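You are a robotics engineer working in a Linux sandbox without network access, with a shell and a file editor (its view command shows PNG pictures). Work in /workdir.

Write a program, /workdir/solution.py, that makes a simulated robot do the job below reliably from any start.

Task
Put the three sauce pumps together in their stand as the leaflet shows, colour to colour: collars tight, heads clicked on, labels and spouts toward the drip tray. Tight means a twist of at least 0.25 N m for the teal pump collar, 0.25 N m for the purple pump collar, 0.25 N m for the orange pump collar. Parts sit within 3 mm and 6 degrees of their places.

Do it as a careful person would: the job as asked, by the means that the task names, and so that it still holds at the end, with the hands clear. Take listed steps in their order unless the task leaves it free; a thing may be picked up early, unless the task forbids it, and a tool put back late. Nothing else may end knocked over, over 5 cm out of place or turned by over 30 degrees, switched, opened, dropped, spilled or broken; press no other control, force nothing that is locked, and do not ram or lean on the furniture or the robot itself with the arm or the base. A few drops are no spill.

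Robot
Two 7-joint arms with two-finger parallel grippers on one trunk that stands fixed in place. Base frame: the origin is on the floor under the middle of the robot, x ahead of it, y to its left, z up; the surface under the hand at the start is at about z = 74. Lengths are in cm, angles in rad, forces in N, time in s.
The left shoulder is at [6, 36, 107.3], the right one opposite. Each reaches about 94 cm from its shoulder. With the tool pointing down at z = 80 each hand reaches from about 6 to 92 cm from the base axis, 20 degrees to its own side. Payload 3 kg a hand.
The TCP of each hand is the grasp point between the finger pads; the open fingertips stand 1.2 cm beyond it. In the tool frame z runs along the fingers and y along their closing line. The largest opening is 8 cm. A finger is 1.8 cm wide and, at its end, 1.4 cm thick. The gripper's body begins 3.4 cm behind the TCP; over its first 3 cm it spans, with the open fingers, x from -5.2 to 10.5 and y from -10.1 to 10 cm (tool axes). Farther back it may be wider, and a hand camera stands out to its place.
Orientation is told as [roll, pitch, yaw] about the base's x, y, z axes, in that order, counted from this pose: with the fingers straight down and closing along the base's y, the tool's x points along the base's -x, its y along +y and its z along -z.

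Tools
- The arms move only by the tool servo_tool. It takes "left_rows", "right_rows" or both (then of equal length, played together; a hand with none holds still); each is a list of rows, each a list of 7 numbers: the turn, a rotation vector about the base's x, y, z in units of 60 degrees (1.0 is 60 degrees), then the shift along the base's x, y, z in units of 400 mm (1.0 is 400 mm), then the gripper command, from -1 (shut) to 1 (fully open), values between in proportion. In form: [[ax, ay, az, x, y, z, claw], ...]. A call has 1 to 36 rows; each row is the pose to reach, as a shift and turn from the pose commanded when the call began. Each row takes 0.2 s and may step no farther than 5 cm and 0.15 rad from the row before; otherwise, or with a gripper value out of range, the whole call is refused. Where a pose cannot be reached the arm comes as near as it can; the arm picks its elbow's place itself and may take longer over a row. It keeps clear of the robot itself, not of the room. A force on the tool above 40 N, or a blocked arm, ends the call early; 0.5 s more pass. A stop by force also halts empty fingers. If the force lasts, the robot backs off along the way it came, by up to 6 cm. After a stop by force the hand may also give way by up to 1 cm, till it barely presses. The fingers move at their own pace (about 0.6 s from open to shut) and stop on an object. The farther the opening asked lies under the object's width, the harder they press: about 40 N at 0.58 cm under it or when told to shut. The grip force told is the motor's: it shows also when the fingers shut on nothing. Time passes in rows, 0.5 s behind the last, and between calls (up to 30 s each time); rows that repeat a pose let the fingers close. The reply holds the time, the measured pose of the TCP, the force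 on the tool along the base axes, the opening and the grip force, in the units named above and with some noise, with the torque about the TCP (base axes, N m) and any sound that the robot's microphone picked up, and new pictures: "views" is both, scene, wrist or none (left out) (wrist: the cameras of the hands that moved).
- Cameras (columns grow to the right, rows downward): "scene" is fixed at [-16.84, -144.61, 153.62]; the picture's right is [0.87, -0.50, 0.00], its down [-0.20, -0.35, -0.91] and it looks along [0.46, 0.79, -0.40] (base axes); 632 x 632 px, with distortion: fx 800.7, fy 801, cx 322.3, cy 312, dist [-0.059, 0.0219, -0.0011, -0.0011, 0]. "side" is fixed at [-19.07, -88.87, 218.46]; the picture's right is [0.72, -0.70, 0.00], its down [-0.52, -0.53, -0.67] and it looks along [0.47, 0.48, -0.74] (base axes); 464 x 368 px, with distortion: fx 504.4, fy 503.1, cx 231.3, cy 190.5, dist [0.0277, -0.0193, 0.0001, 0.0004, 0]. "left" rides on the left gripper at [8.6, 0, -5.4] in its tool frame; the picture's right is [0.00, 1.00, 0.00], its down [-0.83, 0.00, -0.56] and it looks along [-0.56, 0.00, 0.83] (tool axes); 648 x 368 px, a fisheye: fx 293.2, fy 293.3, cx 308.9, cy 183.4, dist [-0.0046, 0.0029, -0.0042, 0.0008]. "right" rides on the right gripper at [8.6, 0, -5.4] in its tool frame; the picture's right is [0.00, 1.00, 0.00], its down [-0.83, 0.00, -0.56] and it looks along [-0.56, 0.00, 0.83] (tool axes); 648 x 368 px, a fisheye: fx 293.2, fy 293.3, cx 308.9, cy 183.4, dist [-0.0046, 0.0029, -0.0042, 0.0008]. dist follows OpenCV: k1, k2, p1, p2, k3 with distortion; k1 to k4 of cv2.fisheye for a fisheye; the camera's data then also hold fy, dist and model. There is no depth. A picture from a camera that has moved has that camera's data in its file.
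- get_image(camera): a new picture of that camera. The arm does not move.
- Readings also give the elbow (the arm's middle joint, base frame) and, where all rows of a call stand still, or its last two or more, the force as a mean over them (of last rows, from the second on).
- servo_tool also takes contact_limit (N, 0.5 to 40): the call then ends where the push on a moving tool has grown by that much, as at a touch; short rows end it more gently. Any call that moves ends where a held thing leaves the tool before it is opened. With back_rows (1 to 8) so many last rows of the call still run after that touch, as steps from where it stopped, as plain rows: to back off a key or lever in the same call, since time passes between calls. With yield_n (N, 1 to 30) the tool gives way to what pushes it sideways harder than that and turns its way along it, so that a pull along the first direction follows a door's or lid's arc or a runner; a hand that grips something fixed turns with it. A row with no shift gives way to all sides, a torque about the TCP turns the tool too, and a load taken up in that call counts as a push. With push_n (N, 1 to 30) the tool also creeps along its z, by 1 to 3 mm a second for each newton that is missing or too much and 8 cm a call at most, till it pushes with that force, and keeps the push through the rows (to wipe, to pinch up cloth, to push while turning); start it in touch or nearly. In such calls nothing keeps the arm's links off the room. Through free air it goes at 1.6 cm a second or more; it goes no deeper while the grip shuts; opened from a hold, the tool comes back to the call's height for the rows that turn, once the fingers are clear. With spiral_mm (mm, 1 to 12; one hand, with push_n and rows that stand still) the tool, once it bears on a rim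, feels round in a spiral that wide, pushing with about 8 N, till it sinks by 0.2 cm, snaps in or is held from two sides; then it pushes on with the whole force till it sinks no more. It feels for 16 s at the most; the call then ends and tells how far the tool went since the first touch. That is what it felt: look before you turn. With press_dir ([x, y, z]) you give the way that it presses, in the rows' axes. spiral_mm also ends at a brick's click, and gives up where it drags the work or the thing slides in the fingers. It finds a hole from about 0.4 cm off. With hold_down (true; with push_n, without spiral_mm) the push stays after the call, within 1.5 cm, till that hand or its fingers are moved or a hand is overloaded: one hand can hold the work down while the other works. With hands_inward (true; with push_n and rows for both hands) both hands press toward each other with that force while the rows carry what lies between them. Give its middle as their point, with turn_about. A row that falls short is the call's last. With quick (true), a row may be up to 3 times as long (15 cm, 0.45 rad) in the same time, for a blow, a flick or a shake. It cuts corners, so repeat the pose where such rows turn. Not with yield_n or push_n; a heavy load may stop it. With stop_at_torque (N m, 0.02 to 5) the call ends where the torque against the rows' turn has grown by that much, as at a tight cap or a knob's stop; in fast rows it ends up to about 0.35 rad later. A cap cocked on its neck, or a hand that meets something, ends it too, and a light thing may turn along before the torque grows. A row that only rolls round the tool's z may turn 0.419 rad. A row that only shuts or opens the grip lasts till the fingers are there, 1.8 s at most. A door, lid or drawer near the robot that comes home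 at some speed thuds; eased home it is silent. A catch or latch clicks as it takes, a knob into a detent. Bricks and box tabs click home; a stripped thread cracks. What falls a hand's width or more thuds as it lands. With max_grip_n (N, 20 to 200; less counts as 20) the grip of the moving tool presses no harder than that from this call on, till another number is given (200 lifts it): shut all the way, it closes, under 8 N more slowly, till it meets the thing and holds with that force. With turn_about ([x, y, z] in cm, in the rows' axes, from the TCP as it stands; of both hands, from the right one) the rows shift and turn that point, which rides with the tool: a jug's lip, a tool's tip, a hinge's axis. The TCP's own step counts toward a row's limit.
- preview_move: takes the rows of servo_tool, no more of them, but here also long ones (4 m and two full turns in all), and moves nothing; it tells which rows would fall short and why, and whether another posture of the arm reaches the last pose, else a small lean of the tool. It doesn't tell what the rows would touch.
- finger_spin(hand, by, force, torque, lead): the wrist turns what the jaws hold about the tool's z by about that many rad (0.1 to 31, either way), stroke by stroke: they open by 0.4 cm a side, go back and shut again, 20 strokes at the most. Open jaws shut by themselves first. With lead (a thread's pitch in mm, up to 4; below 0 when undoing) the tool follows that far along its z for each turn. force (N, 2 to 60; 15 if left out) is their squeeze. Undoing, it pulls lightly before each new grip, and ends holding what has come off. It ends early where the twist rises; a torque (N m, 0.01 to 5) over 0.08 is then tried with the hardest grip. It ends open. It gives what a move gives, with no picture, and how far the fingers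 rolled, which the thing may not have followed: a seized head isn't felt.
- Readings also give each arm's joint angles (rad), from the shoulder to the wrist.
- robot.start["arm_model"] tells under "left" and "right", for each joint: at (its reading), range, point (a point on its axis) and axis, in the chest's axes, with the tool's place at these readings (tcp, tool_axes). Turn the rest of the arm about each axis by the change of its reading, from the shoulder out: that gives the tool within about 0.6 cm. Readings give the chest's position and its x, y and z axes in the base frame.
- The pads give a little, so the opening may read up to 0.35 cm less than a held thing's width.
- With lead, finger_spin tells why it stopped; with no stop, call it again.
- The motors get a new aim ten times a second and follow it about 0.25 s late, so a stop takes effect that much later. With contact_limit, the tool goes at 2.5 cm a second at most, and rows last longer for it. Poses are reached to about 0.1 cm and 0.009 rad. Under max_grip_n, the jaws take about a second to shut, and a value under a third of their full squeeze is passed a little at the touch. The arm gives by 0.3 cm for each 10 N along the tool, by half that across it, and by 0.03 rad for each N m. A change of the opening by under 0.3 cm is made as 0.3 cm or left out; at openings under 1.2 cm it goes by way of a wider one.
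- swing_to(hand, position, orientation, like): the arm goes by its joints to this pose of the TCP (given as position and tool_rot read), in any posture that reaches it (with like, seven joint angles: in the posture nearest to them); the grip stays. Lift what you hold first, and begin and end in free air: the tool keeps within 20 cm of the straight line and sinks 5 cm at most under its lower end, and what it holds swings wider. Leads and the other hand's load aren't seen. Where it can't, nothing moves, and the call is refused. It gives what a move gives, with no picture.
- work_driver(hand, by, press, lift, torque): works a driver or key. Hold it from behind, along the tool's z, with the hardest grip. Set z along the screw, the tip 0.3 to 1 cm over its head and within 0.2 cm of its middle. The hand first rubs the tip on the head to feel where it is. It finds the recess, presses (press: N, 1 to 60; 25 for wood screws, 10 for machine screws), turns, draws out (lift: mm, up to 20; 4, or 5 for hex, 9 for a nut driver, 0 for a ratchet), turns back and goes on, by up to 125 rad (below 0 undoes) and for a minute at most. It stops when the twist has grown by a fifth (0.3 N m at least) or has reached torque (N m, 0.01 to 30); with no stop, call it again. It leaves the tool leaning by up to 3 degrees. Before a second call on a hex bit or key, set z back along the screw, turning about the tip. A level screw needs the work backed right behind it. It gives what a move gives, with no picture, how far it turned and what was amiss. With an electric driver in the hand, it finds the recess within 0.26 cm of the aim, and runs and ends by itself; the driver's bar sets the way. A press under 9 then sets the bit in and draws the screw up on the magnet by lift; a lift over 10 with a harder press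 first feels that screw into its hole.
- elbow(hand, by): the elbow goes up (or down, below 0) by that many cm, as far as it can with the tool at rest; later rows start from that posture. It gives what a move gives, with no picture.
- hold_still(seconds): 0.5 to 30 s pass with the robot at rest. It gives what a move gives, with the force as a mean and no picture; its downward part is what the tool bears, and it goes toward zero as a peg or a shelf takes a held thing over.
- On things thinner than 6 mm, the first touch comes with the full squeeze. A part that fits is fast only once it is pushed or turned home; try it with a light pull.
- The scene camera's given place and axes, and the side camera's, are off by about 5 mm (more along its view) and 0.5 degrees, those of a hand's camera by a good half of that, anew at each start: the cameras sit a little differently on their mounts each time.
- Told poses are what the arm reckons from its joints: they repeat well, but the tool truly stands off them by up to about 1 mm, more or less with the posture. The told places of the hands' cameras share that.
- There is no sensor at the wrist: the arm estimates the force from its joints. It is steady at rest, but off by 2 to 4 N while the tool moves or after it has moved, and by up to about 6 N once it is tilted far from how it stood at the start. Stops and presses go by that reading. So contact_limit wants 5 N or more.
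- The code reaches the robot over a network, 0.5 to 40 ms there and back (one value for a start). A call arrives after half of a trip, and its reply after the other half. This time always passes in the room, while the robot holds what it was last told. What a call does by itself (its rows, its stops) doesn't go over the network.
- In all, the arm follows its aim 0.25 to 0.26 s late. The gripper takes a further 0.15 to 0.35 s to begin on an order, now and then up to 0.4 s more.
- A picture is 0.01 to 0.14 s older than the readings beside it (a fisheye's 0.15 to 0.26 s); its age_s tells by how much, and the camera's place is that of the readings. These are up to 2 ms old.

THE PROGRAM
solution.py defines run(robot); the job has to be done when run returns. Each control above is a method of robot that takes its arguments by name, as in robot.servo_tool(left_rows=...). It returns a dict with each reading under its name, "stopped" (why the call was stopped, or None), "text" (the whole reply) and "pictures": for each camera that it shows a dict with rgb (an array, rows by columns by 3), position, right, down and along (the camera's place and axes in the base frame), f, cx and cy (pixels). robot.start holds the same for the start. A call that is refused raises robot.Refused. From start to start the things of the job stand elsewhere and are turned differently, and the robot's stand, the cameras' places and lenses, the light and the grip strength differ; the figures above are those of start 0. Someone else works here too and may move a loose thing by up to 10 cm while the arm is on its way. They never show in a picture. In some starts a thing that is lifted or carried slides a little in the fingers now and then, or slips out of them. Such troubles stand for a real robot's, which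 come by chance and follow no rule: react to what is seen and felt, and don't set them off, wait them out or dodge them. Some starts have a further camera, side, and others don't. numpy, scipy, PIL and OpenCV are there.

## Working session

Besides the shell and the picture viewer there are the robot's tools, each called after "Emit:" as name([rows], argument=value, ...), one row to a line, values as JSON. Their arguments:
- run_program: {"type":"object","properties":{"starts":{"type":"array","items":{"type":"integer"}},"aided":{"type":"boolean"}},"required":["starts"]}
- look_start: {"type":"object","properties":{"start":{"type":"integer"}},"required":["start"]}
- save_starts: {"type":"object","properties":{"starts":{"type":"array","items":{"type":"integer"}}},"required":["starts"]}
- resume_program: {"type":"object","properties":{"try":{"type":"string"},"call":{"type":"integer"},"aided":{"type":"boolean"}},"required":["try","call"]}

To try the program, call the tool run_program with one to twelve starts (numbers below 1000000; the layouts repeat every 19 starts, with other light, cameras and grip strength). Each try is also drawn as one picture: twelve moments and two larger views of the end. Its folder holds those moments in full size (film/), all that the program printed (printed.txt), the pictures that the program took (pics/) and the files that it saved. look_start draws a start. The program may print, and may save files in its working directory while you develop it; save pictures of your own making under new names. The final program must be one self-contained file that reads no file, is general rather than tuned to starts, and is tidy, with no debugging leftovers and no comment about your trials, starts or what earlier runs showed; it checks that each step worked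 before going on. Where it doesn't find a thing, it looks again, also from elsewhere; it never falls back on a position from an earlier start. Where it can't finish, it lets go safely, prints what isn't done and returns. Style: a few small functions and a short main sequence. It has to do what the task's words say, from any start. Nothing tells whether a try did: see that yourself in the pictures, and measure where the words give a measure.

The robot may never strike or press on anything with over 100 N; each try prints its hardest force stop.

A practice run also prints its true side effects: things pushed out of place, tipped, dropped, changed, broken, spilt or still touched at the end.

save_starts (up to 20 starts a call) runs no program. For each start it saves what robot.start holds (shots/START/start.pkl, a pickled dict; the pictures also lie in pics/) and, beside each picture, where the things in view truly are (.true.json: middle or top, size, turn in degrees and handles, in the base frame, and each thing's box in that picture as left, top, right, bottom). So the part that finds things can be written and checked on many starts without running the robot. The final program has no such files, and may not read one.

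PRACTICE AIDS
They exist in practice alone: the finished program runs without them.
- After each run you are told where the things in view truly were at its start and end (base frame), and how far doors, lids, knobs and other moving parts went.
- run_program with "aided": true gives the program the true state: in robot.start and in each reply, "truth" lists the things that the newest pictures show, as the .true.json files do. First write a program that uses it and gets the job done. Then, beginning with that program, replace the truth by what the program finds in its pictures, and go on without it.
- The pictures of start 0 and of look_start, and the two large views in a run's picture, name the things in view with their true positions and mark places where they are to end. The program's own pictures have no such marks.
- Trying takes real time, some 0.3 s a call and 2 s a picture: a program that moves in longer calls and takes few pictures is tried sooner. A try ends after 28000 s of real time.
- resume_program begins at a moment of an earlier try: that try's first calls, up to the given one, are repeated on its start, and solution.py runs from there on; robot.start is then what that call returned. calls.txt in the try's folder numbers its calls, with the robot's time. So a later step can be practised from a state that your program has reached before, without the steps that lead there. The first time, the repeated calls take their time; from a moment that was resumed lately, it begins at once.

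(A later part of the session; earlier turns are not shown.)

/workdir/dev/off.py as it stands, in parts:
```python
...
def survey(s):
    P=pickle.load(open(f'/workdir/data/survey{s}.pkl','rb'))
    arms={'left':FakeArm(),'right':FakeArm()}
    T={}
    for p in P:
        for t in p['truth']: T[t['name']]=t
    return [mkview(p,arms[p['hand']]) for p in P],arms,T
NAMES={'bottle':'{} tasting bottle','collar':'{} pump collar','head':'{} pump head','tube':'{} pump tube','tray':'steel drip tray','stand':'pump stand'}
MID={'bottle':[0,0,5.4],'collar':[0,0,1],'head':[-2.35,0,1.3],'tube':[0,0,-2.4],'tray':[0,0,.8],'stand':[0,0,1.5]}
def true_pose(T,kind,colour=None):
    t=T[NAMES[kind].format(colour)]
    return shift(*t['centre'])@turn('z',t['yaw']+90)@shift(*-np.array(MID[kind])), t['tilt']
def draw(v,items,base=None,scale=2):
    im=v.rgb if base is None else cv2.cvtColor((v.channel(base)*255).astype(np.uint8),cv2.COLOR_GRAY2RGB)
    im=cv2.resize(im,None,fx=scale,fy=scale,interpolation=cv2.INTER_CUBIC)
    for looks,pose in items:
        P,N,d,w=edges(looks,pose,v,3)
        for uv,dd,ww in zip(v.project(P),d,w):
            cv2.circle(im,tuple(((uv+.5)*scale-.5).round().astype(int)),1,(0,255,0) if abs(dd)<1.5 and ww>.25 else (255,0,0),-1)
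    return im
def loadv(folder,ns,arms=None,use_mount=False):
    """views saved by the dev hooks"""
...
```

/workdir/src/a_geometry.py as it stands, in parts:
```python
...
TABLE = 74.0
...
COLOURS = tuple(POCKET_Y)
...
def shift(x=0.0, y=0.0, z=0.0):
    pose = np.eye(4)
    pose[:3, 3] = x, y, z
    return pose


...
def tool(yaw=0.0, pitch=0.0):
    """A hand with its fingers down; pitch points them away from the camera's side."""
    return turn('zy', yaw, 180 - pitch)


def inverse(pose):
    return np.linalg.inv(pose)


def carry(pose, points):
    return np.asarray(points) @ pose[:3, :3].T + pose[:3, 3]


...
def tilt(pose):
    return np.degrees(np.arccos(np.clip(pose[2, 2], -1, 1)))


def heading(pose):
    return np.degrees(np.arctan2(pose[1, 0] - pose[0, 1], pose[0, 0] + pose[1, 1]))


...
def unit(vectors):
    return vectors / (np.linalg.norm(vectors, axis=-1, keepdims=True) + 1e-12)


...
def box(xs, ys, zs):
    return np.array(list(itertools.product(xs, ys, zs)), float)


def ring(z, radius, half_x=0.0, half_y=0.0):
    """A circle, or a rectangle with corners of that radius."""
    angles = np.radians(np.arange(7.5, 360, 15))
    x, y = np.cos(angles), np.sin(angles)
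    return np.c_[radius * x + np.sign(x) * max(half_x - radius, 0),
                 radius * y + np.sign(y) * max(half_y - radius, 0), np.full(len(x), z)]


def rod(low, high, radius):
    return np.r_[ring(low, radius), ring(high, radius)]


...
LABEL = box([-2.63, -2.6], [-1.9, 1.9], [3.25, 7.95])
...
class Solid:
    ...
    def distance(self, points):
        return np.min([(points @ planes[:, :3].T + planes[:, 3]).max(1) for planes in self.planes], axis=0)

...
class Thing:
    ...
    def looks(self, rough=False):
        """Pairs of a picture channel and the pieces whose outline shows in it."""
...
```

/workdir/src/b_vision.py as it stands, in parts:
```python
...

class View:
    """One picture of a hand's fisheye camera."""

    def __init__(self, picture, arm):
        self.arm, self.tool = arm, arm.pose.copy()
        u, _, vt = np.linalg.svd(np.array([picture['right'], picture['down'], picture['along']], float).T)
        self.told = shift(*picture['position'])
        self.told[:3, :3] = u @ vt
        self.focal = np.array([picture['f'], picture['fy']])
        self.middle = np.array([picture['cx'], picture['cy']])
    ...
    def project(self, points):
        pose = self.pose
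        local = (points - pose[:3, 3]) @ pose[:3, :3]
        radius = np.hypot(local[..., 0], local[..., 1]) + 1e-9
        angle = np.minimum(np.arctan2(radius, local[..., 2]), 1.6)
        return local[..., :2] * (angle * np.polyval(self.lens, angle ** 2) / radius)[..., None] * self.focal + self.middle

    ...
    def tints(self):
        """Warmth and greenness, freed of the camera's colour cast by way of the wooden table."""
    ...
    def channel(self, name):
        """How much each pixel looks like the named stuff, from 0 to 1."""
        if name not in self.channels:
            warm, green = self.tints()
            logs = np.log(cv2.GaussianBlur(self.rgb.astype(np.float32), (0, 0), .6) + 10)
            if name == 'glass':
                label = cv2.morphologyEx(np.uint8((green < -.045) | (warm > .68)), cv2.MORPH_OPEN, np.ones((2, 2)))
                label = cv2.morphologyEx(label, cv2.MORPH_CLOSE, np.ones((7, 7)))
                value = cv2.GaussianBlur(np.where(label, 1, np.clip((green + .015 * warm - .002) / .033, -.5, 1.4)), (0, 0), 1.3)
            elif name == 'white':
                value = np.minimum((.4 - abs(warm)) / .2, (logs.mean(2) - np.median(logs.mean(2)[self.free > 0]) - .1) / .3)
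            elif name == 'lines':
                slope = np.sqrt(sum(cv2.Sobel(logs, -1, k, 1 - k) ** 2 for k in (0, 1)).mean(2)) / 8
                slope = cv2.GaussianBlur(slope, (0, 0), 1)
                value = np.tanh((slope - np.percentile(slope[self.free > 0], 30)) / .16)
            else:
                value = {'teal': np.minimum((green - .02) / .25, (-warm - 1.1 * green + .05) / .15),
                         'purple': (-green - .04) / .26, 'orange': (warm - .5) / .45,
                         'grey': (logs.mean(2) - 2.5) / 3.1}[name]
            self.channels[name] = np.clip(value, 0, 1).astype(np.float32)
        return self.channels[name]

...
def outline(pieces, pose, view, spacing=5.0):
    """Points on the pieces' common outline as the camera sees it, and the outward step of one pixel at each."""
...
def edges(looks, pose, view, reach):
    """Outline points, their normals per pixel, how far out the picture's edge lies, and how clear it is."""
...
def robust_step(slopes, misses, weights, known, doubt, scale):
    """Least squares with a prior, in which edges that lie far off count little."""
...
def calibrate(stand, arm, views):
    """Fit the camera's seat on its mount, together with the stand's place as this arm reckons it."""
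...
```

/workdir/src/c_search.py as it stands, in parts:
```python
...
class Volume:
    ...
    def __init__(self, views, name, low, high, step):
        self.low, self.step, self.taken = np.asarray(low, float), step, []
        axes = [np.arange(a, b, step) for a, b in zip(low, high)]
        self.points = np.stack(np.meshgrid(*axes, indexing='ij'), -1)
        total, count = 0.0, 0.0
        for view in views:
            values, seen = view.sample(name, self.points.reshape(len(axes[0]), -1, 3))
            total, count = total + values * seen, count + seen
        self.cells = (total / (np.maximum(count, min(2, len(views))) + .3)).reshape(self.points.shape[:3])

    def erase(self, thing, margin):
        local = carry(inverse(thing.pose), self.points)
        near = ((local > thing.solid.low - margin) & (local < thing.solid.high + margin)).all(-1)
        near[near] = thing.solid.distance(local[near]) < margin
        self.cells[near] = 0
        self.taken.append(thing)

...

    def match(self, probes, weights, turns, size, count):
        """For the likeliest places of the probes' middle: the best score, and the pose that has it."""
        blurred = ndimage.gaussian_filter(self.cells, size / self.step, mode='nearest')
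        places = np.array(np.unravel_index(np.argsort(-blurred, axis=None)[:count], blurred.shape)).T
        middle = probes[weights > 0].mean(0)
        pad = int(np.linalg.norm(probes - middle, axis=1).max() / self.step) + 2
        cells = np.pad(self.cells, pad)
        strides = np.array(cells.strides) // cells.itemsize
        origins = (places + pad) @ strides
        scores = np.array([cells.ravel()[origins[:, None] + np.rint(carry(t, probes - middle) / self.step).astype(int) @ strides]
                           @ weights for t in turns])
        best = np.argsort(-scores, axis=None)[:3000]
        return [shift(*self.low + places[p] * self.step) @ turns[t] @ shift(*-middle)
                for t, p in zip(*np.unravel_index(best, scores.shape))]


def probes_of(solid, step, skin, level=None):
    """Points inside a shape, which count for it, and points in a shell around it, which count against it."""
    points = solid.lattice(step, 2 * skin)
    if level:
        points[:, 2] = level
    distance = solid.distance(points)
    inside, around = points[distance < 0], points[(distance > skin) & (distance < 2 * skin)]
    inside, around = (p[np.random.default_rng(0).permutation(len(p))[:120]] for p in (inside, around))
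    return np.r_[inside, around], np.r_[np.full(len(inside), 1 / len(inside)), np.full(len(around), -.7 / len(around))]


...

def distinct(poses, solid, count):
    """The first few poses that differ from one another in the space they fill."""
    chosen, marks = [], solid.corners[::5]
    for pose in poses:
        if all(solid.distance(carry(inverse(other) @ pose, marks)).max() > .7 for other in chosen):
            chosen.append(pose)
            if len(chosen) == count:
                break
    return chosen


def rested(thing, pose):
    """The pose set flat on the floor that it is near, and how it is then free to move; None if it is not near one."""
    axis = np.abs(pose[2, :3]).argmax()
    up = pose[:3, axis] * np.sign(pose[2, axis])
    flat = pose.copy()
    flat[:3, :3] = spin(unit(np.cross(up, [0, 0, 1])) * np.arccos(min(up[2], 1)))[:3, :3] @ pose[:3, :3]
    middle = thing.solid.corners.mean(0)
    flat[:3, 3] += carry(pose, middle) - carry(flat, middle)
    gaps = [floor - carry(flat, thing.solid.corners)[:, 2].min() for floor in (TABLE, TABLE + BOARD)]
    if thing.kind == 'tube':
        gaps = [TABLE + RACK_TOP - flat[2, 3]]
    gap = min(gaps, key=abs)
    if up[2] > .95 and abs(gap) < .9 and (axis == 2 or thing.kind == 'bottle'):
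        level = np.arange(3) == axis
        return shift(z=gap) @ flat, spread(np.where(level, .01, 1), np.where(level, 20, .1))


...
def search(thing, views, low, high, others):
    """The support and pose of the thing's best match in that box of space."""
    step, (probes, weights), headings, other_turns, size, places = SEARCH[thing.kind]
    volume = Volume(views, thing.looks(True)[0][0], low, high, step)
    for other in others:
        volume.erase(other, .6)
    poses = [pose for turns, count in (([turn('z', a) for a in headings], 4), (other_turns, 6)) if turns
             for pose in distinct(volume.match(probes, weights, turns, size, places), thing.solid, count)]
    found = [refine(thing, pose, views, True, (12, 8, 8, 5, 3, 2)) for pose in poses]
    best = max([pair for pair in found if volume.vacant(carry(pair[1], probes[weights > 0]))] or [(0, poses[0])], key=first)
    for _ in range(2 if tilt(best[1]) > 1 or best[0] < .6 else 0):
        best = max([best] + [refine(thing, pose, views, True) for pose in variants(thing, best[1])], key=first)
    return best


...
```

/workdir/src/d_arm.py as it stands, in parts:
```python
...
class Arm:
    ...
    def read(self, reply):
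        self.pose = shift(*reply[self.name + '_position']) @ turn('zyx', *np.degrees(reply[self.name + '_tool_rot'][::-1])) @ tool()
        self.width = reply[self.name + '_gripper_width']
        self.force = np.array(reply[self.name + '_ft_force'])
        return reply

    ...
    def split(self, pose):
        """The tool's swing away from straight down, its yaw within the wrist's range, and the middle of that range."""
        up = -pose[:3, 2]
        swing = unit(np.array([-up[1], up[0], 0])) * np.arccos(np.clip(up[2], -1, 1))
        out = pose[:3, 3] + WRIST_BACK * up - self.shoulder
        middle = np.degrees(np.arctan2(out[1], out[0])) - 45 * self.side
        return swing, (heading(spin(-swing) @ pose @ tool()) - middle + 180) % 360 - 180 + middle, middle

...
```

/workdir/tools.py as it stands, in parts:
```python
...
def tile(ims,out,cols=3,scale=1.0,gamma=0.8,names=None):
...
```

View /workdir/tmp/a.png

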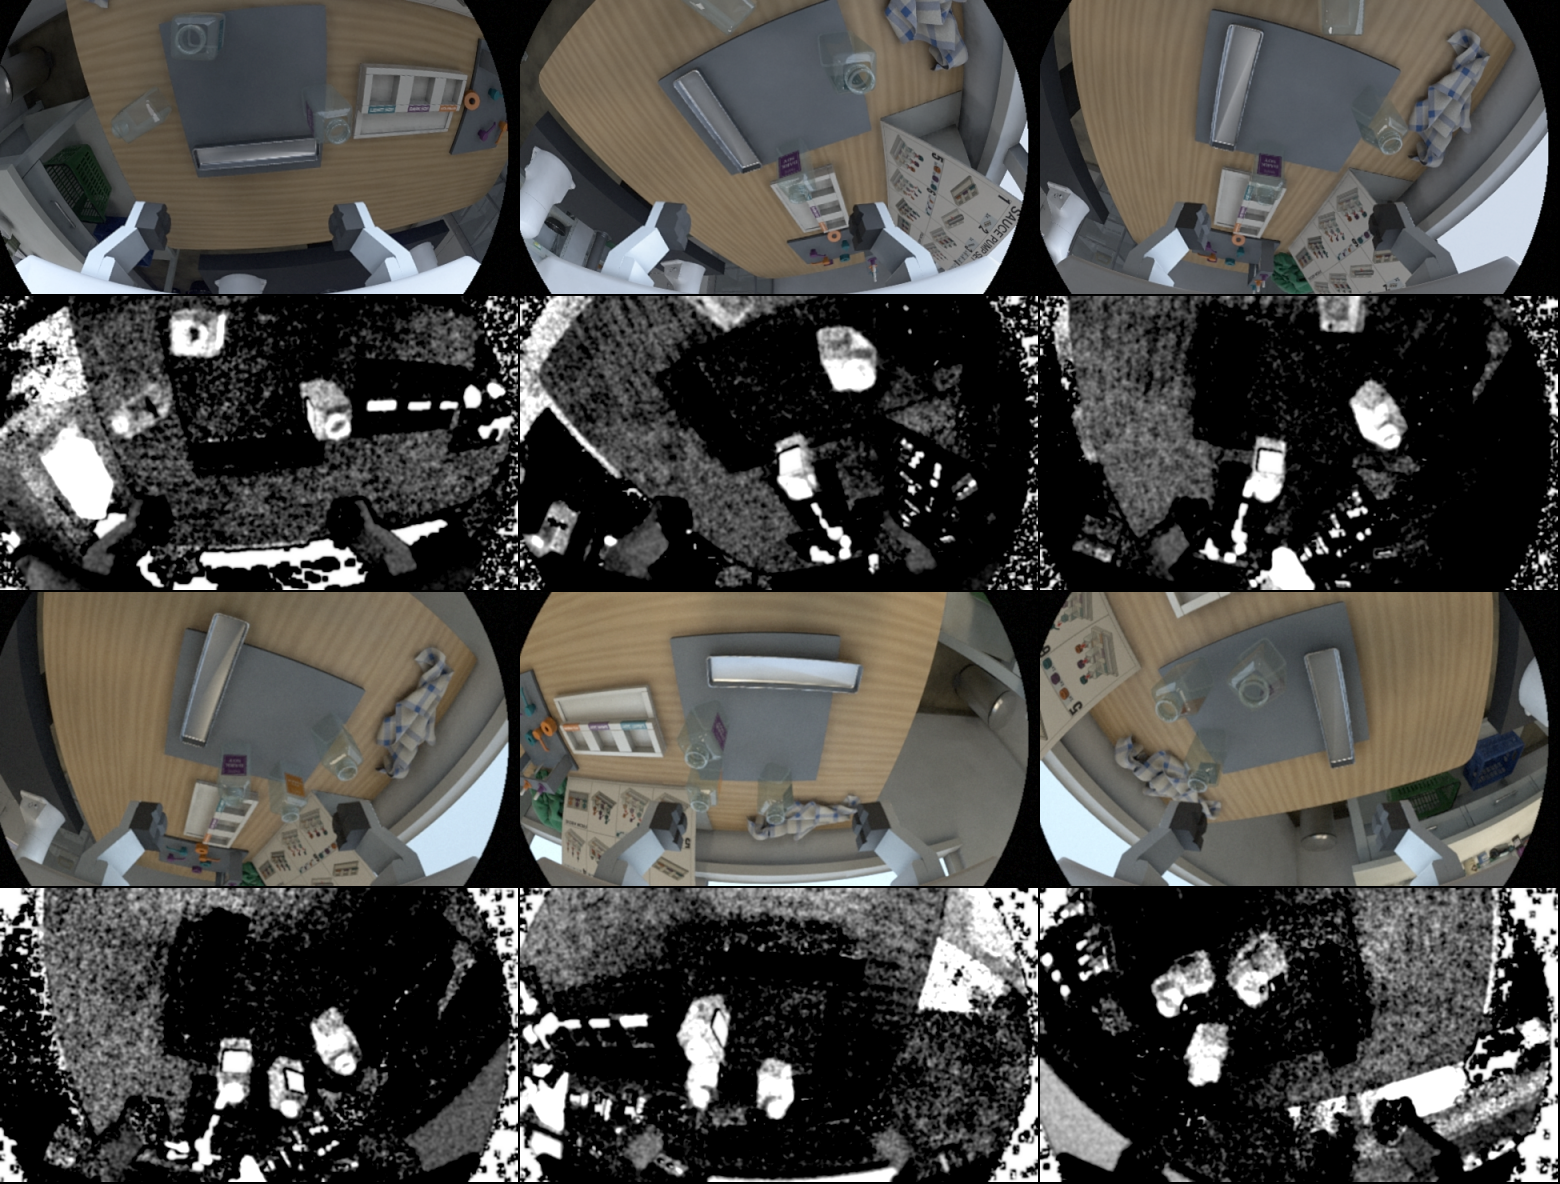

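```bash
cd /workdir && export OMP_NUM_THREADS=1 OPENBLAS_NUM_THREADS=1 && cat > dev/t8.py <<'E'
exec(open('/workdir/dev/off.py').read())
V,arms=loadv('runs/014_start41',[16,18,19,20],use_mount=True)
V2,arms=loadv('runs/014_start44',[16,19,20],use_mount=True)
ims=[]
for v in [V[0],V[2],V[3]]+V2:
    warm,green=v.tints()
    g=cv2.GaussianBlur(green,(0,0),1.3)
    ims+=[v.rgb,np.uint8(np.clip(128+g*2500,0,255)),np.uint8(np.clip(128+(warm-.3)*500,0,255))]
tile(ims,'tmp/a.png',3,.75,gamma=1)
E
python dev/t8.py
```

```text
(no output)
```

View /workdir/tmp/a.png

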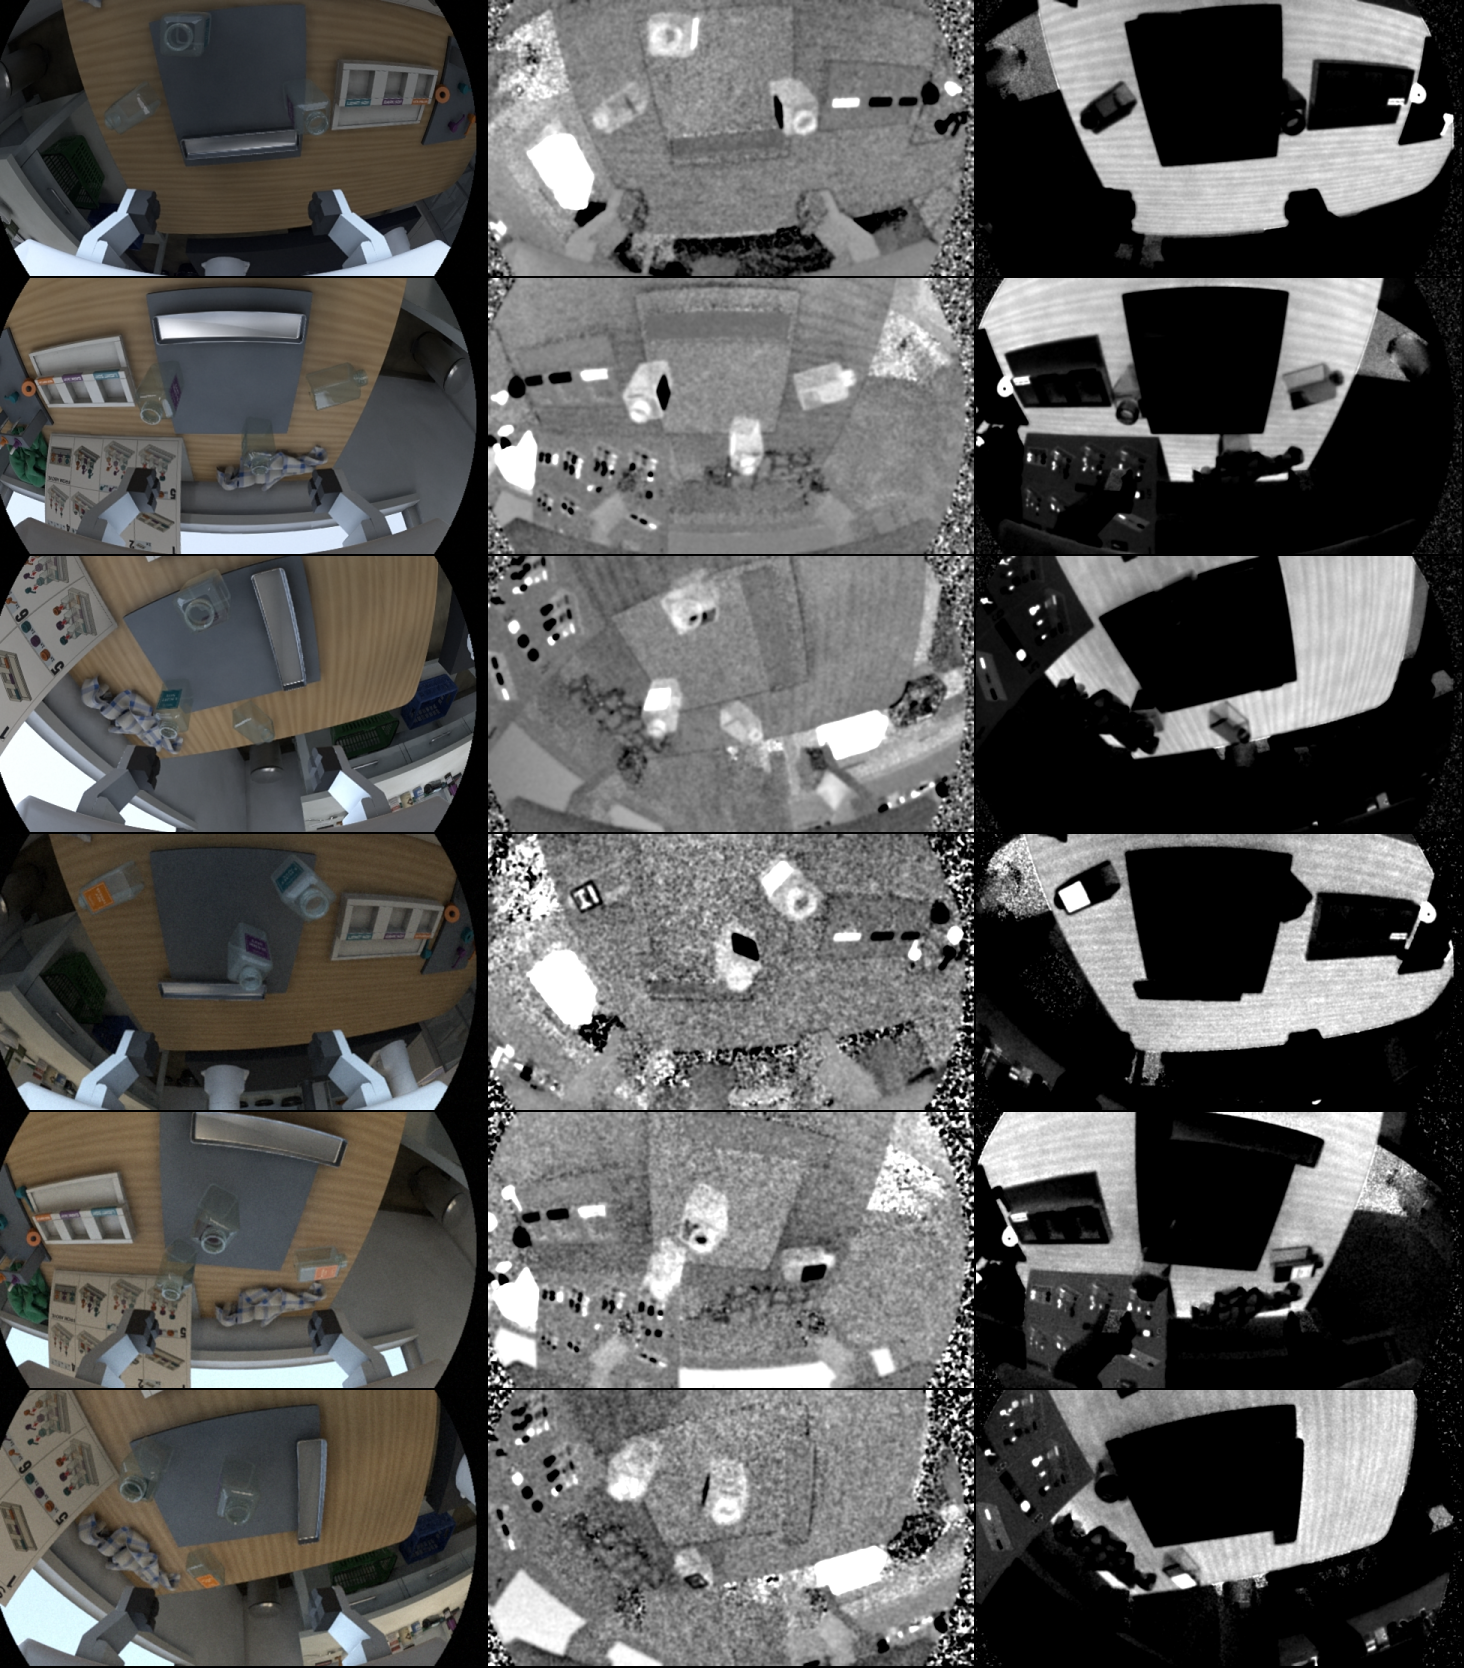

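```bash
cd /workdir && export OMP_NUM_THREADS=1 OPENBLAS_NUM_THREADS=1 && cp -r src tmp/src_015 && python - <<'E'
import re
p='src/b_vision.py'; s=open(p).read()
old=s[s.index("            if name == 'glass':\n                label"):s.index("            elif name == 'white':")]
new='''            if name == 'glass':
                value = glassiness(warm, green)
'''
s=s.replace(old,new)
s=s.replace('''class View:
    """One picture''','''def glassiness(warm, green):
    """A bottle shows by its label, by its green tinge, and by paling the wood behind it."""
    label = cv2.morphologyEx(np.uint8((green < -.045) | (warm > .68)), cv2.MORPH_OPEN, np.ones((2, 2)))
    label = cv2.morphologyEx(label, cv2.MORPH_CLOSE, np.ones((7, 7)))
    veil = np.clip((.39 - warm) / .1, 0, 1)
    tinge = np.clip((green + .015 * warm - .002) / .033, -.5, 1.4) * veil
    pale = cv2.morphologyEx(np.minimum(veil, np.clip((warm - PALE) / .08, 0, 1)), cv2.MORPH_OPEN, np.ones((5, 5)))
    return cv2.GaussianBlur(np.where(label, 1, np.minimum(tinge * (1 - pale) + pale, 1.4)), (0, 0), 1.3)


PALE = .08


class View:
    """One picture''')
open(p,'w').write(s)
p='src/c_search.py'; s=open(p).read()
old=s[s.index("    def match(self"):s.index("def probes_of")]
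new='''    def match(self, solid, probes, weights, turns, size, count, highest):
        """Poses that fill the cells well, best first; their lowest point is at most that high over the table."""
        blob = ndimage.gaussian_filter(self.cells, size / self.step, mode='nearest')
        blob -= .8 * ndimage.gaussian_filter(blob, np.array([2, 2, 0]) * size / self.step, mode='nearest')
        places = np.array(np.unravel_index(np.argsort(-blob, axis=None)[:12 * count], blob.shape)).T
        middle = probes[weights > 0].mean(0)
        pad = int(np.linalg.norm(probes - middle, axis=1).max() / self.step) + 2
        cells = np.pad(self.cells, pad)
        strides = np.array(cells.strides) // cells.itemsize
        found = []
        for index, turned in enumerate(turns):
            lowest = self.low[2] + places[:, 2] * self.step + carry(turned, solid.corners - middle)[:, 2].min() - TABLE
            chosen = places[(lowest > -1) & (lowest < highest)][:count]
            reach = np.rint(carry(turned, probes - middle) / self.step).astype(int) @ strides
            scores = cells.ravel()[((chosen + pad) @ strides)[:, None] + reach] @ weights
            found.append(np.c_[scores, np.full(len(chosen), index), self.low + chosen * self.step])
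        found = np.concatenate(found)
        return [shift(*row[2:]) @ turns[int(row[1])] @ shift(*-middle) for row in found[np.argsort(-found[:, 0])[:3000]]]


'''
s=s.replace(old,new)
s=s.replace("distinct(volume.match(probes, weights, turns, size, places), thing.solid, count)]","distinct(volume.match(thing.solid, probes, weights, turns, size, places, highest), thing.solid, count)]")
s=s.replace("    for other in others:\n        volume.erase(other, .6)\n","    for other in others:\n        volume.erase(other, .6)\n    highest = 3.3 if thing.kind in ('stand', 'tray', 'bottle') else 20\n")
s=s.replace("np.maximum(count, min(2, len(views)))","np.maximum(count, min(3, len(views)))")
open(p,'w').write(s)
E
cat > dev/t9.py <<'E'
exec(open('/workdir/dev/off.py').read())
# usage: t9.py kinds sets [verbose]; bottles/tray on old and new surveys
kinds=sys.argv[1].split(',')
if len(sys.argv)>3: exec(sys.argv[3])
def data(s):
    if isinstance(s,int):
        V,arms,T=survey(s); S,_=true_pose(T,'stand'); st=Thing('stand',pose=S)
        calibrate(st,arms['left'],V[8:12]); return V[12:17],T
    V,arms=loadv('runs/'+s,range(3,21),use_mount=True); T={}
    for v in V: T.update(v.T)
    return V[-5:],T
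NEW=['014_start41','014_start44','015_start38','015_start43','015_start56']
for s in eval(sys.argv[2]):
    vs,T=data(s); S,_=true_pose(T,'stand'); o=S[:3,3]; t=time.time(); out=[]
    others=[Thing('stand',pose=S),Thing('leaflet',pose=S)]
    for kind in kinds:
        lo,hi=o+[-28,6,0],o+[24,58,13.5 if kind=='bottle' else 4.5]
        for c in (COLOURS if kind!='tray' else [None]):
            th=Thing(kind,None); sc,p=search(th,vs,lo,hi,others)
            th.pose=p; others.append(th)
            if kind=='bottle':
                c=min(COLOURS,key=lambda c:np.linalg.norm(carry(p,MID[kind])-T[NAMES[kind].format(c)]['centre']))
            tp,tl=true_pose(T,kind,c)
            d=carry(p,MID[kind])-carry(tp,MID[kind]); per={'bottle':90,'tray':180,'head':360}.get(kind)
            dy=((heading(p)-heading(tp)+per/2)%per-per/2) if per and tl<20 else 0
            bad=np.linalg.norm(d)>.4 or abs(tilt(p)-tl)>5 or abs(dy)>5
            out.append(f"{kind[0]}{(c or ' ')[0]} {sc:.2f}"+(f" {d} y{dy:.1f} t{tilt(p):.0f}/{tl}" if bad or tl>20 else '')+(' !!!' if bad else ''))
    print(s,' | '.join(out),round(time.time()-t,1),flush=True)
E
(python dev/t9.py bottle,tray 'NEW+[3,6,7]' > tmp/o1 &  python dev/t9.py bottle,tray '[0,1,2,4,5,8,9,10]' > tmp/o2; wait); cat tmp/o1 tmp/o2
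```

```text
014_start41 bo 0.67 [ 0.05 -0.12 -0.29] y0.0 t87/90 | bt 0.66 | bp 0.62 | t  0.74 [-0.03  0.03 -0.43] y-0.7 t2/0 !!! 8.4
014_start44 bp 0.78 | bt 0.71 | bo 0.57 [ 0.26 -0.12 -0.01] y0.0 t90/90 | t  0.73 5.9
015_start38 bt 0.78 | bo 0.83 | bt 0.33 [ 2.84  0.14 -2.19] y2.6 t167/0 !!! | t  0.81 5.9
015_start43 bt 0.78 | bp 0.77 | bo 0.66 | t  0.69 6.0
015_start56 bt 0.71 | bp 0.75 | bo 0.57 [0.19 0.66 0.22] y1.4 t7/0 !!! | t  0.64 7.0
3 bt 0.72 | bp 0.70 | bo 0.72 [ 0.12  0.18 -0.01] y0.0 t90/90 | t  0.82 6.7
6 bp 0.79 | bt 0.74 | bo 0.62 [ 0.07  0.06 -0.05] y0.0 t90/90 | t  0.76 6.1
7 bo 0.67 | bp 0.38 [-0.09  0.89 -0.78] y0.0 t16/90 !!! | bt 0.45 [-0.16 -0.39 -0.47] y0.0 t44/62 !!! | t  0.70 6.4
0 bo 0.79 | bt 0.75 | bp 0.76 | t  0.76 6.8
1 bp 0.70 | bt 0.65 | bo 0.61 | t  0.85 6.0
2 bt 0.66 | bp 0.71 | bo 0.65 | t  0.60 7.2
4 bt 0.82 | bp 0.68 | bo 0.59 | t  0.58 [-0.05 -0.14 -0.16] y-0.4 t10/15 !!! 7.5
5 bt 0.80 | bp 0.74 | bo 0.68 | t  0.79 5.0
8 bt 0.77 | bo 0.72 | bp 0.75 | t  0.81 5.0
9 bt 0.80 | bp 0.66 | bo 0.64 | t  0.76 6.3
10 bt 0.70 | bp 0.71 | bo 0.68 | t  0.78 5.2
```

```bash
cd /workdir && export OMP_NUM_THREADS=1 OPENBLAS_NUM_THREADS=1 && cat > dev/t7.py <<'E'
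exec(open('/workdir/dev/off.py').read())
V,arms=loadv('runs/015_start38',range(16,21),use_mount=True)
V2,_,_=survey(7); V2=V2[12:17]
g=lambda v:(v.channel('glass')*255).astype(np.uint8)
tile([v.rgb for v in V[1:]]+[g(v) for v in V[1:]]+[v.rgb for v in V2[1:]]+[g(v) for v in V2[1:]],'tmp/a.png',4,.65)
E
python dev/t7.py
```

```text
(no output)
```

View /workdir/tmp/a.png

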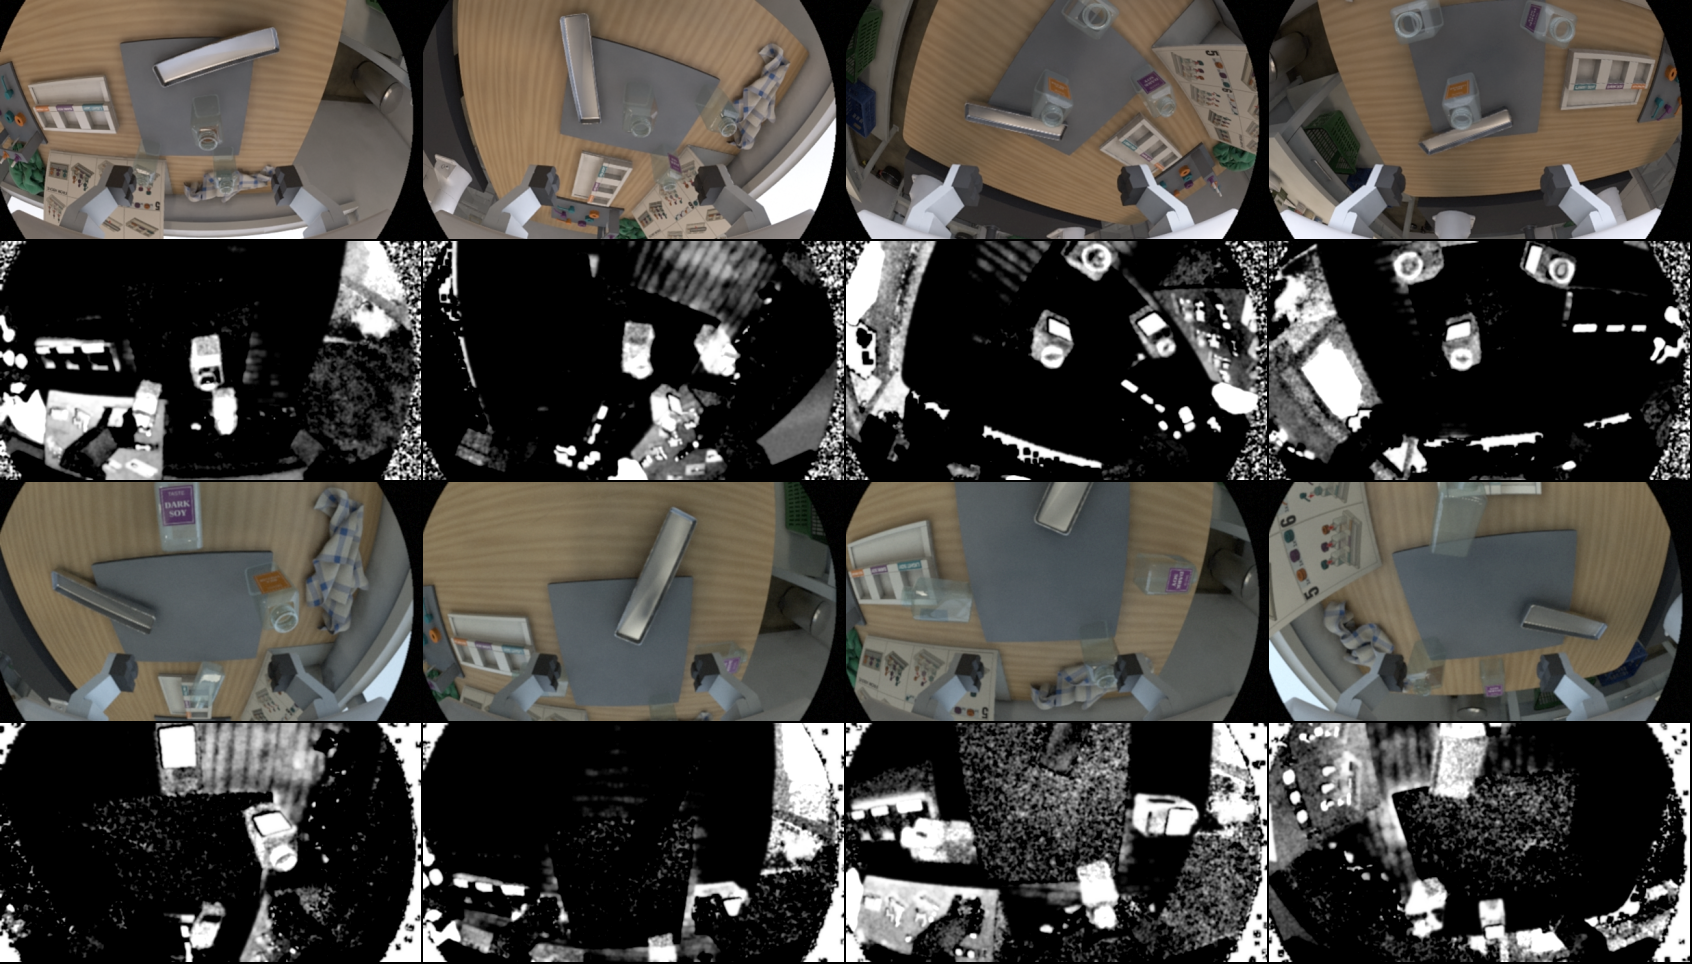

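```bash
cd /workdir && export OMP_NUM_THREADS=1 OPENBLAS_NUM_THREADS=1 && python - <<'E'
p='src/c_search.py'; s=open(p).read()
old=s[s.index("def distinct"):s.index("def rested")]
new='''def distinct(poses, solid, count):
    """The first few poses that differ in the space they fill, and no more than three about any one place."""
    chosen, marks, middle = [], solid.corners[::5], solid.corners.mean(0)
    places, reach = np.zeros((0, 3)), .35 * (solid.high - solid.low).max()
    for pose in poses:
        near = np.flatnonzero(np.linalg.norm(places - carry(pose, middle), axis=1) < reach)
        if len(near) < 3 and all(solid.distance(carry(inverse(chosen[k]) @ pose, marks)).max() > .7 for k in near):
            chosen.append(pose)
            places = np.r_[places, [carry(pose, middle)]]
            if len(chosen) == count:
                break
    return chosen


'''
s=s.replace(old,new)
s=s.replace("for a in headings], 4), (other_turns, 6))","for a in headings], 8), (other_turns, 9))").replace("[:3000]]","[:20000]]")
s=s.replace("return [shift(*row[2:]) @ turns[int(row[1])] @ shift(*-middle) for row in found[np.argsort(-found[:, 0])[:20000]]]","return (shift(*row[2:]) @ turns[int(row[1])] @ shift(*-middle) for row in found[np.argsort(-found[:, 0])[:20000]])")
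open(p,'w').write(s)
E
(python dev/t9.py bottle 'NEW+[3,6,7]' > tmp/o1 &  python dev/t9.py bottle 'NEW+[3,6,7]' 'PALE=.14' > tmp/o2; wait); cat tmp/o1 tmp/o2
```

```text
014_start41 bo 0.67 [ 0.04 -0.11 -0.29] y0.0 t87/90 | bt 0.66 | bp 0.62 5.2
014_start44 bp 0.78 | bt 0.71 | bo 0.57 [ 0.25 -0.12 -0.01] y0.0 t90/90 3.5
015_start38 bo 0.83 | bt 0.78 | bp 0.71 2.7
015_start43 bt 0.78 | bp 0.77 | bo 0.66 3.7
015_start56 bp 0.75 | bt 0.71 | bo 0.57 [0.19 0.66 0.22] y1.4 t7/0 !!! 4.1
3 bt 0.72 | bp 0.70 | bo 0.72 [ 0.12  0.18 -0.01] y0.0 t90/90 4.1
6 bp 0.79 | bt 0.75 | bo 0.62 [ 0.07  0.06 -0.05] y0.0 t90/90 3.6
7 bo 0.67 | bp 0.65 [ 0.    0.15 -0.01] y0.0 t90/90 | bt 0.69 [-0.16 -0.08 -0.04] y0.0 t63/62 3.5
014_start41 bt 0.66 | bo 0.66 [ 0.02 -0.05 -0.31] y0.0 t87/90 | bp 0.62 [-0.07 -0.05 -0.41] y-0.2 t1/0 !!! 5.2
014_start44 bp 0.78 | bt 0.72 | bo 0.56 [ 0.54  0.07 -0.37] y0.0 t91/90 !!! 3.3
015_start38 bo 0.84 | bt 0.80 | bp 0.71 2.8
015_start43 bp 0.78 | bt 0.77 | bo 0.70 3.0
015_start56 bp 0.75 | bt 0.71 | bo 0.51 4.0
3 bt 0.73 | bp 0.70 | bo 0.72 [ 0.12  0.17 -0.01] y0.0 t90/90 4.1
6 bp 0.79 | bt 0.78 | bo 0.59 [ 0.03  0.02 -0.01] y0.0 t90/90 3.6
7 bo 0.67 | bt 0.67 [-0.16 -0.08 -0.03] y0.0 t64/62 | bp 0.63 [-0.01  0.15 -0.01] y0.0 t90/90 3.4
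```

```bash
cd /workdir && export OMP_NUM_THREADS=1 OPENBLAS_NUM_THREADS=1 && cat > dev/t7.py <<'E'
exec(open('/workdir/dev/off.py').read())
V,arms=loadv('runs/015_start43',[35,48,34,47],use_mount=True)
ims=[]
for v,c in zip(V,['teal','purple','teal','purple']):
    p,_=true_pose(v.T,'bottle',c); th=Thing('bottle',c)
    if v.p['load']: p=v.tool@v.p['hold']
    ims+=[draw(v,[(th.looks(),p)],None,2)[0:736,300:950],draw(v,[(th.looks(),p)],'glass',2)[0:736,300:950]]
tile(ims,'tmp/a.png',4,.7)
E
python dev/t7.py
```

```text
(no output)
```

View /workdir/tmp/a.png

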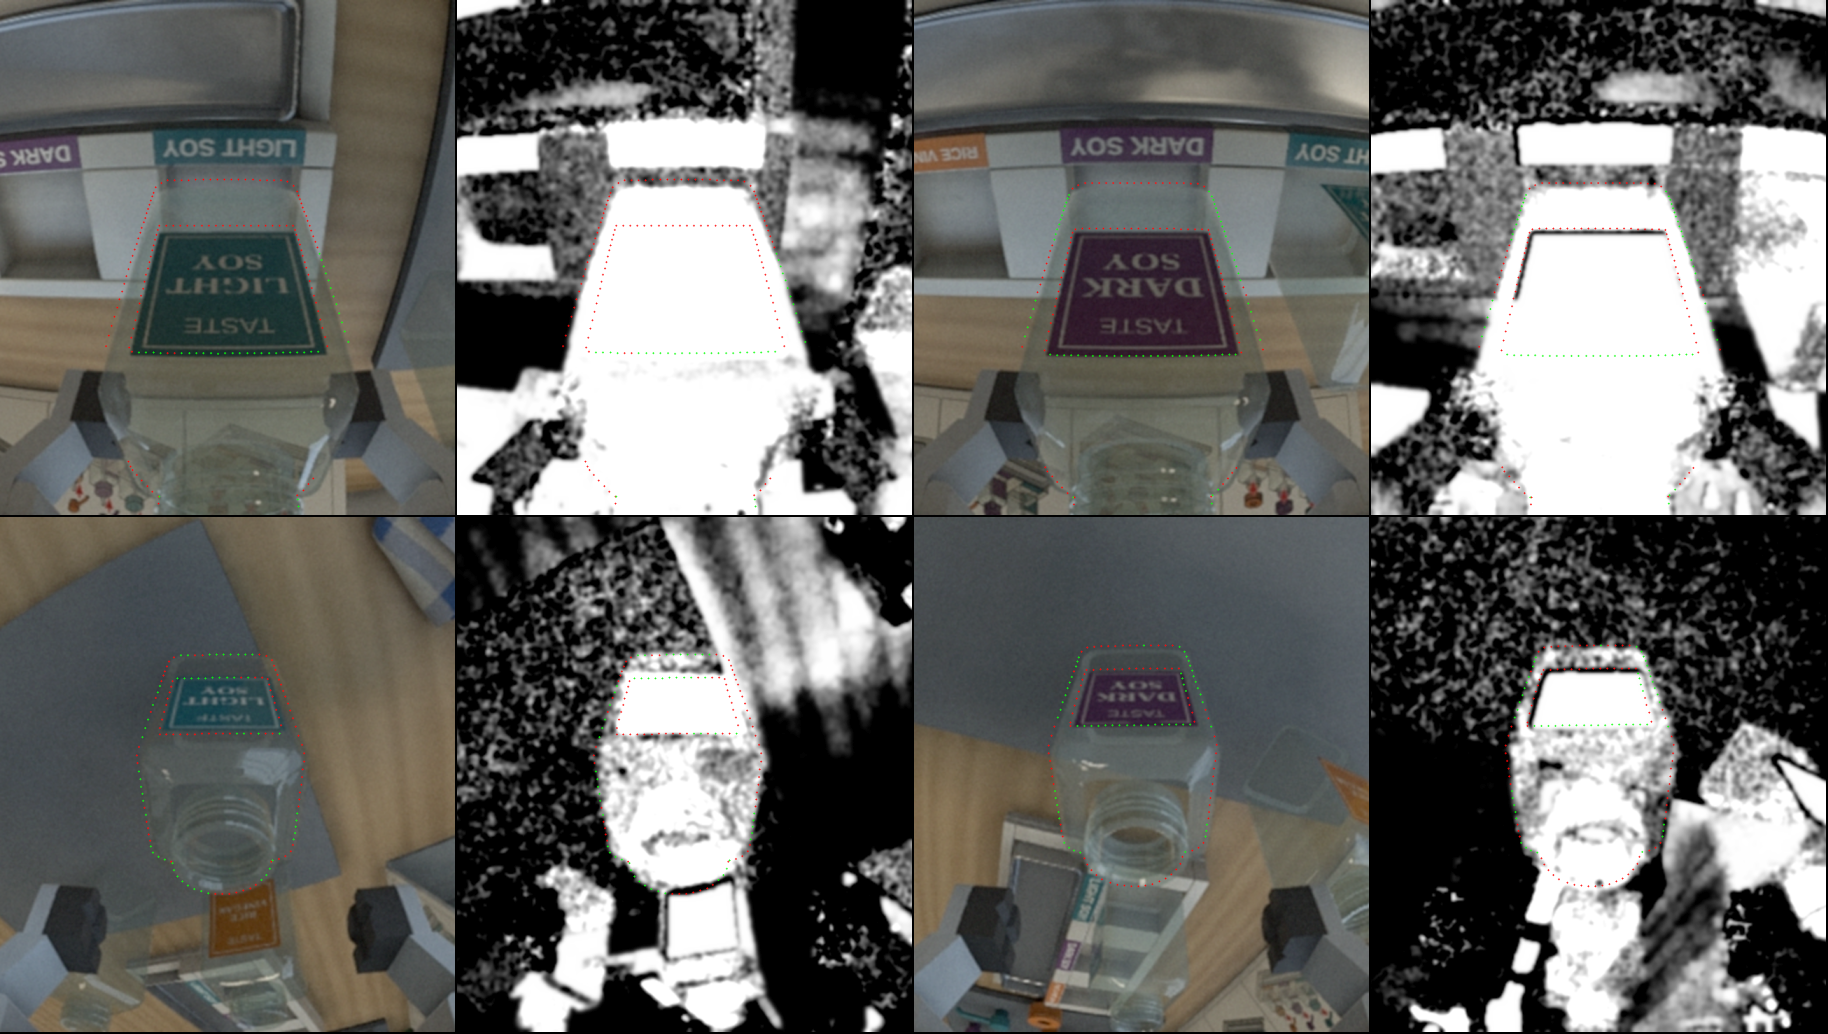

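```bash
cd /workdir && export OMP_NUM_THREADS=1 OPENBLAS_NUM_THREADS=1 && cat > dev/t10.py <<'E'
exec(open('/workdir/dev/off.py').read())
import os
from scipy.optimize import least_squares
items=[]
for r in ['015_start43','015_start38','015_start56']:
    n=len(os.listdir(f'runs/{r}/v'))
    V,arms=loadv('runs/'+r,range(16,min(n,66)+1),use_mount=True)
    for v in V:
        for c in COLOURS:
            if NAMES['bottle'].format(c) not in v.T: continue
            p,tl=true_pose(v.T,'bottle',c)
            if tl>0: continue
            if np.linalg.norm(v.pose[:3,3]-p[:3,3])>32: continue
            items.append((v,c,p))
print(len(items))
def lab(q): return box([-q[0],-q[0]+.01],[-q[1],q[1]],[q[2],q[3]])
def bot(q): return [np.r_[ring(q[3],q[1],q[0],q[0]),ring(q[4],q[1],q[0],q[0]),ring(9.2,q[1],q[2],q[2])],rod(9.2,q[5],q[6])]
def solve(make,q,name,sel,doubt,reach):
    q=np.array(q,float)
    for it in range(5):
        A=[];b=[];W=[]
        for v,c,p in sel:
            pieces=make(q); P,N,d,w=edges([(name or c,pieces)],p,v,reach if it<2 else 3)
            if not len(P): continue
            L=carry(inverse(p),P); Nl=N@p[:3,:3]
            # move of each point per parameter: by nearest corners interpolation
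            C=np.concatenate(pieces); J=[]
            for k in range(len(q)):
                q2=q.copy(); q2[k]+=.02
                P2,N2=outline(make(q2),p,v,1.0); uv2=v.project(P2); uv=v.project(P)
                n2=unit(v.project(P+N/(N**2).sum(1,keepdims=True))-uv)
                j=((uv[:,None]-uv2[None])**2).sum(2).argmin(1)
                J.append(((uv2[j]-uv)*n2).sum(1)/.02)
            A.append(np.c_[np.array(J).T,np.ones(len(P))]); b.append(d); W.append(w**2)
        A,b,W=map(np.concatenate,(A,b,W))
        st=robust_step(A,b,W/4,np.zeros(len(q)+1),np.r_[doubt,.5],1.5); q+=st[:-1]
        print(q,'bias',st[-1].round(2),len(b),np.sqrt(np.average(b**2,weights=W)).round(2))
solve(lambda q:[lab(q)],[2.63,1.9,3.25,7.95],None,[i for i in items if unit(carry(inverse(i[2]),i[0].pose[:3,3])-LABEL.mean(0))[0]<-.3],[.1]*4,6)
solve(bot,[2.6,.7,1.8,0,8.2,10.8,1.42],'glass',items[::2],[.1]*7,5)
E
python dev/t10.py
```

```text
71
[2.57 1.91 3.42 8.01] bias -1.14 818 2.86
[2.57 1.91 3.44 8.04] bias -1.13 809 2.13
[2.58 1.91 3.46 8.04] bias -0.99 809 1.8
[2.58 1.91 3.46 8.04] bias -1.0 808 1.78
[2.58 1.91 3.46 8.04] bias -1.0 808 1.78
[ 2.54  0.63  1.93  0.26  8.45 10.79  1.46] bias 0.23 1991 2.22
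[ 2.53  0.59  1.99  0.34  8.58 10.79  1.47] bias 0.15 1971 1.85
[ 2.54  0.57  2.03  0.37  8.63 10.8   1.48] bias 0.01 1962 1.54
[ 2.54  0.56  2.06  0.37  8.66 10.81  1.48] bias -0.02 1968 1.52
[ 2.54  0.55  2.07  0.37  8.67 10.83  1.47] bias -0.06 1968 1.52
```

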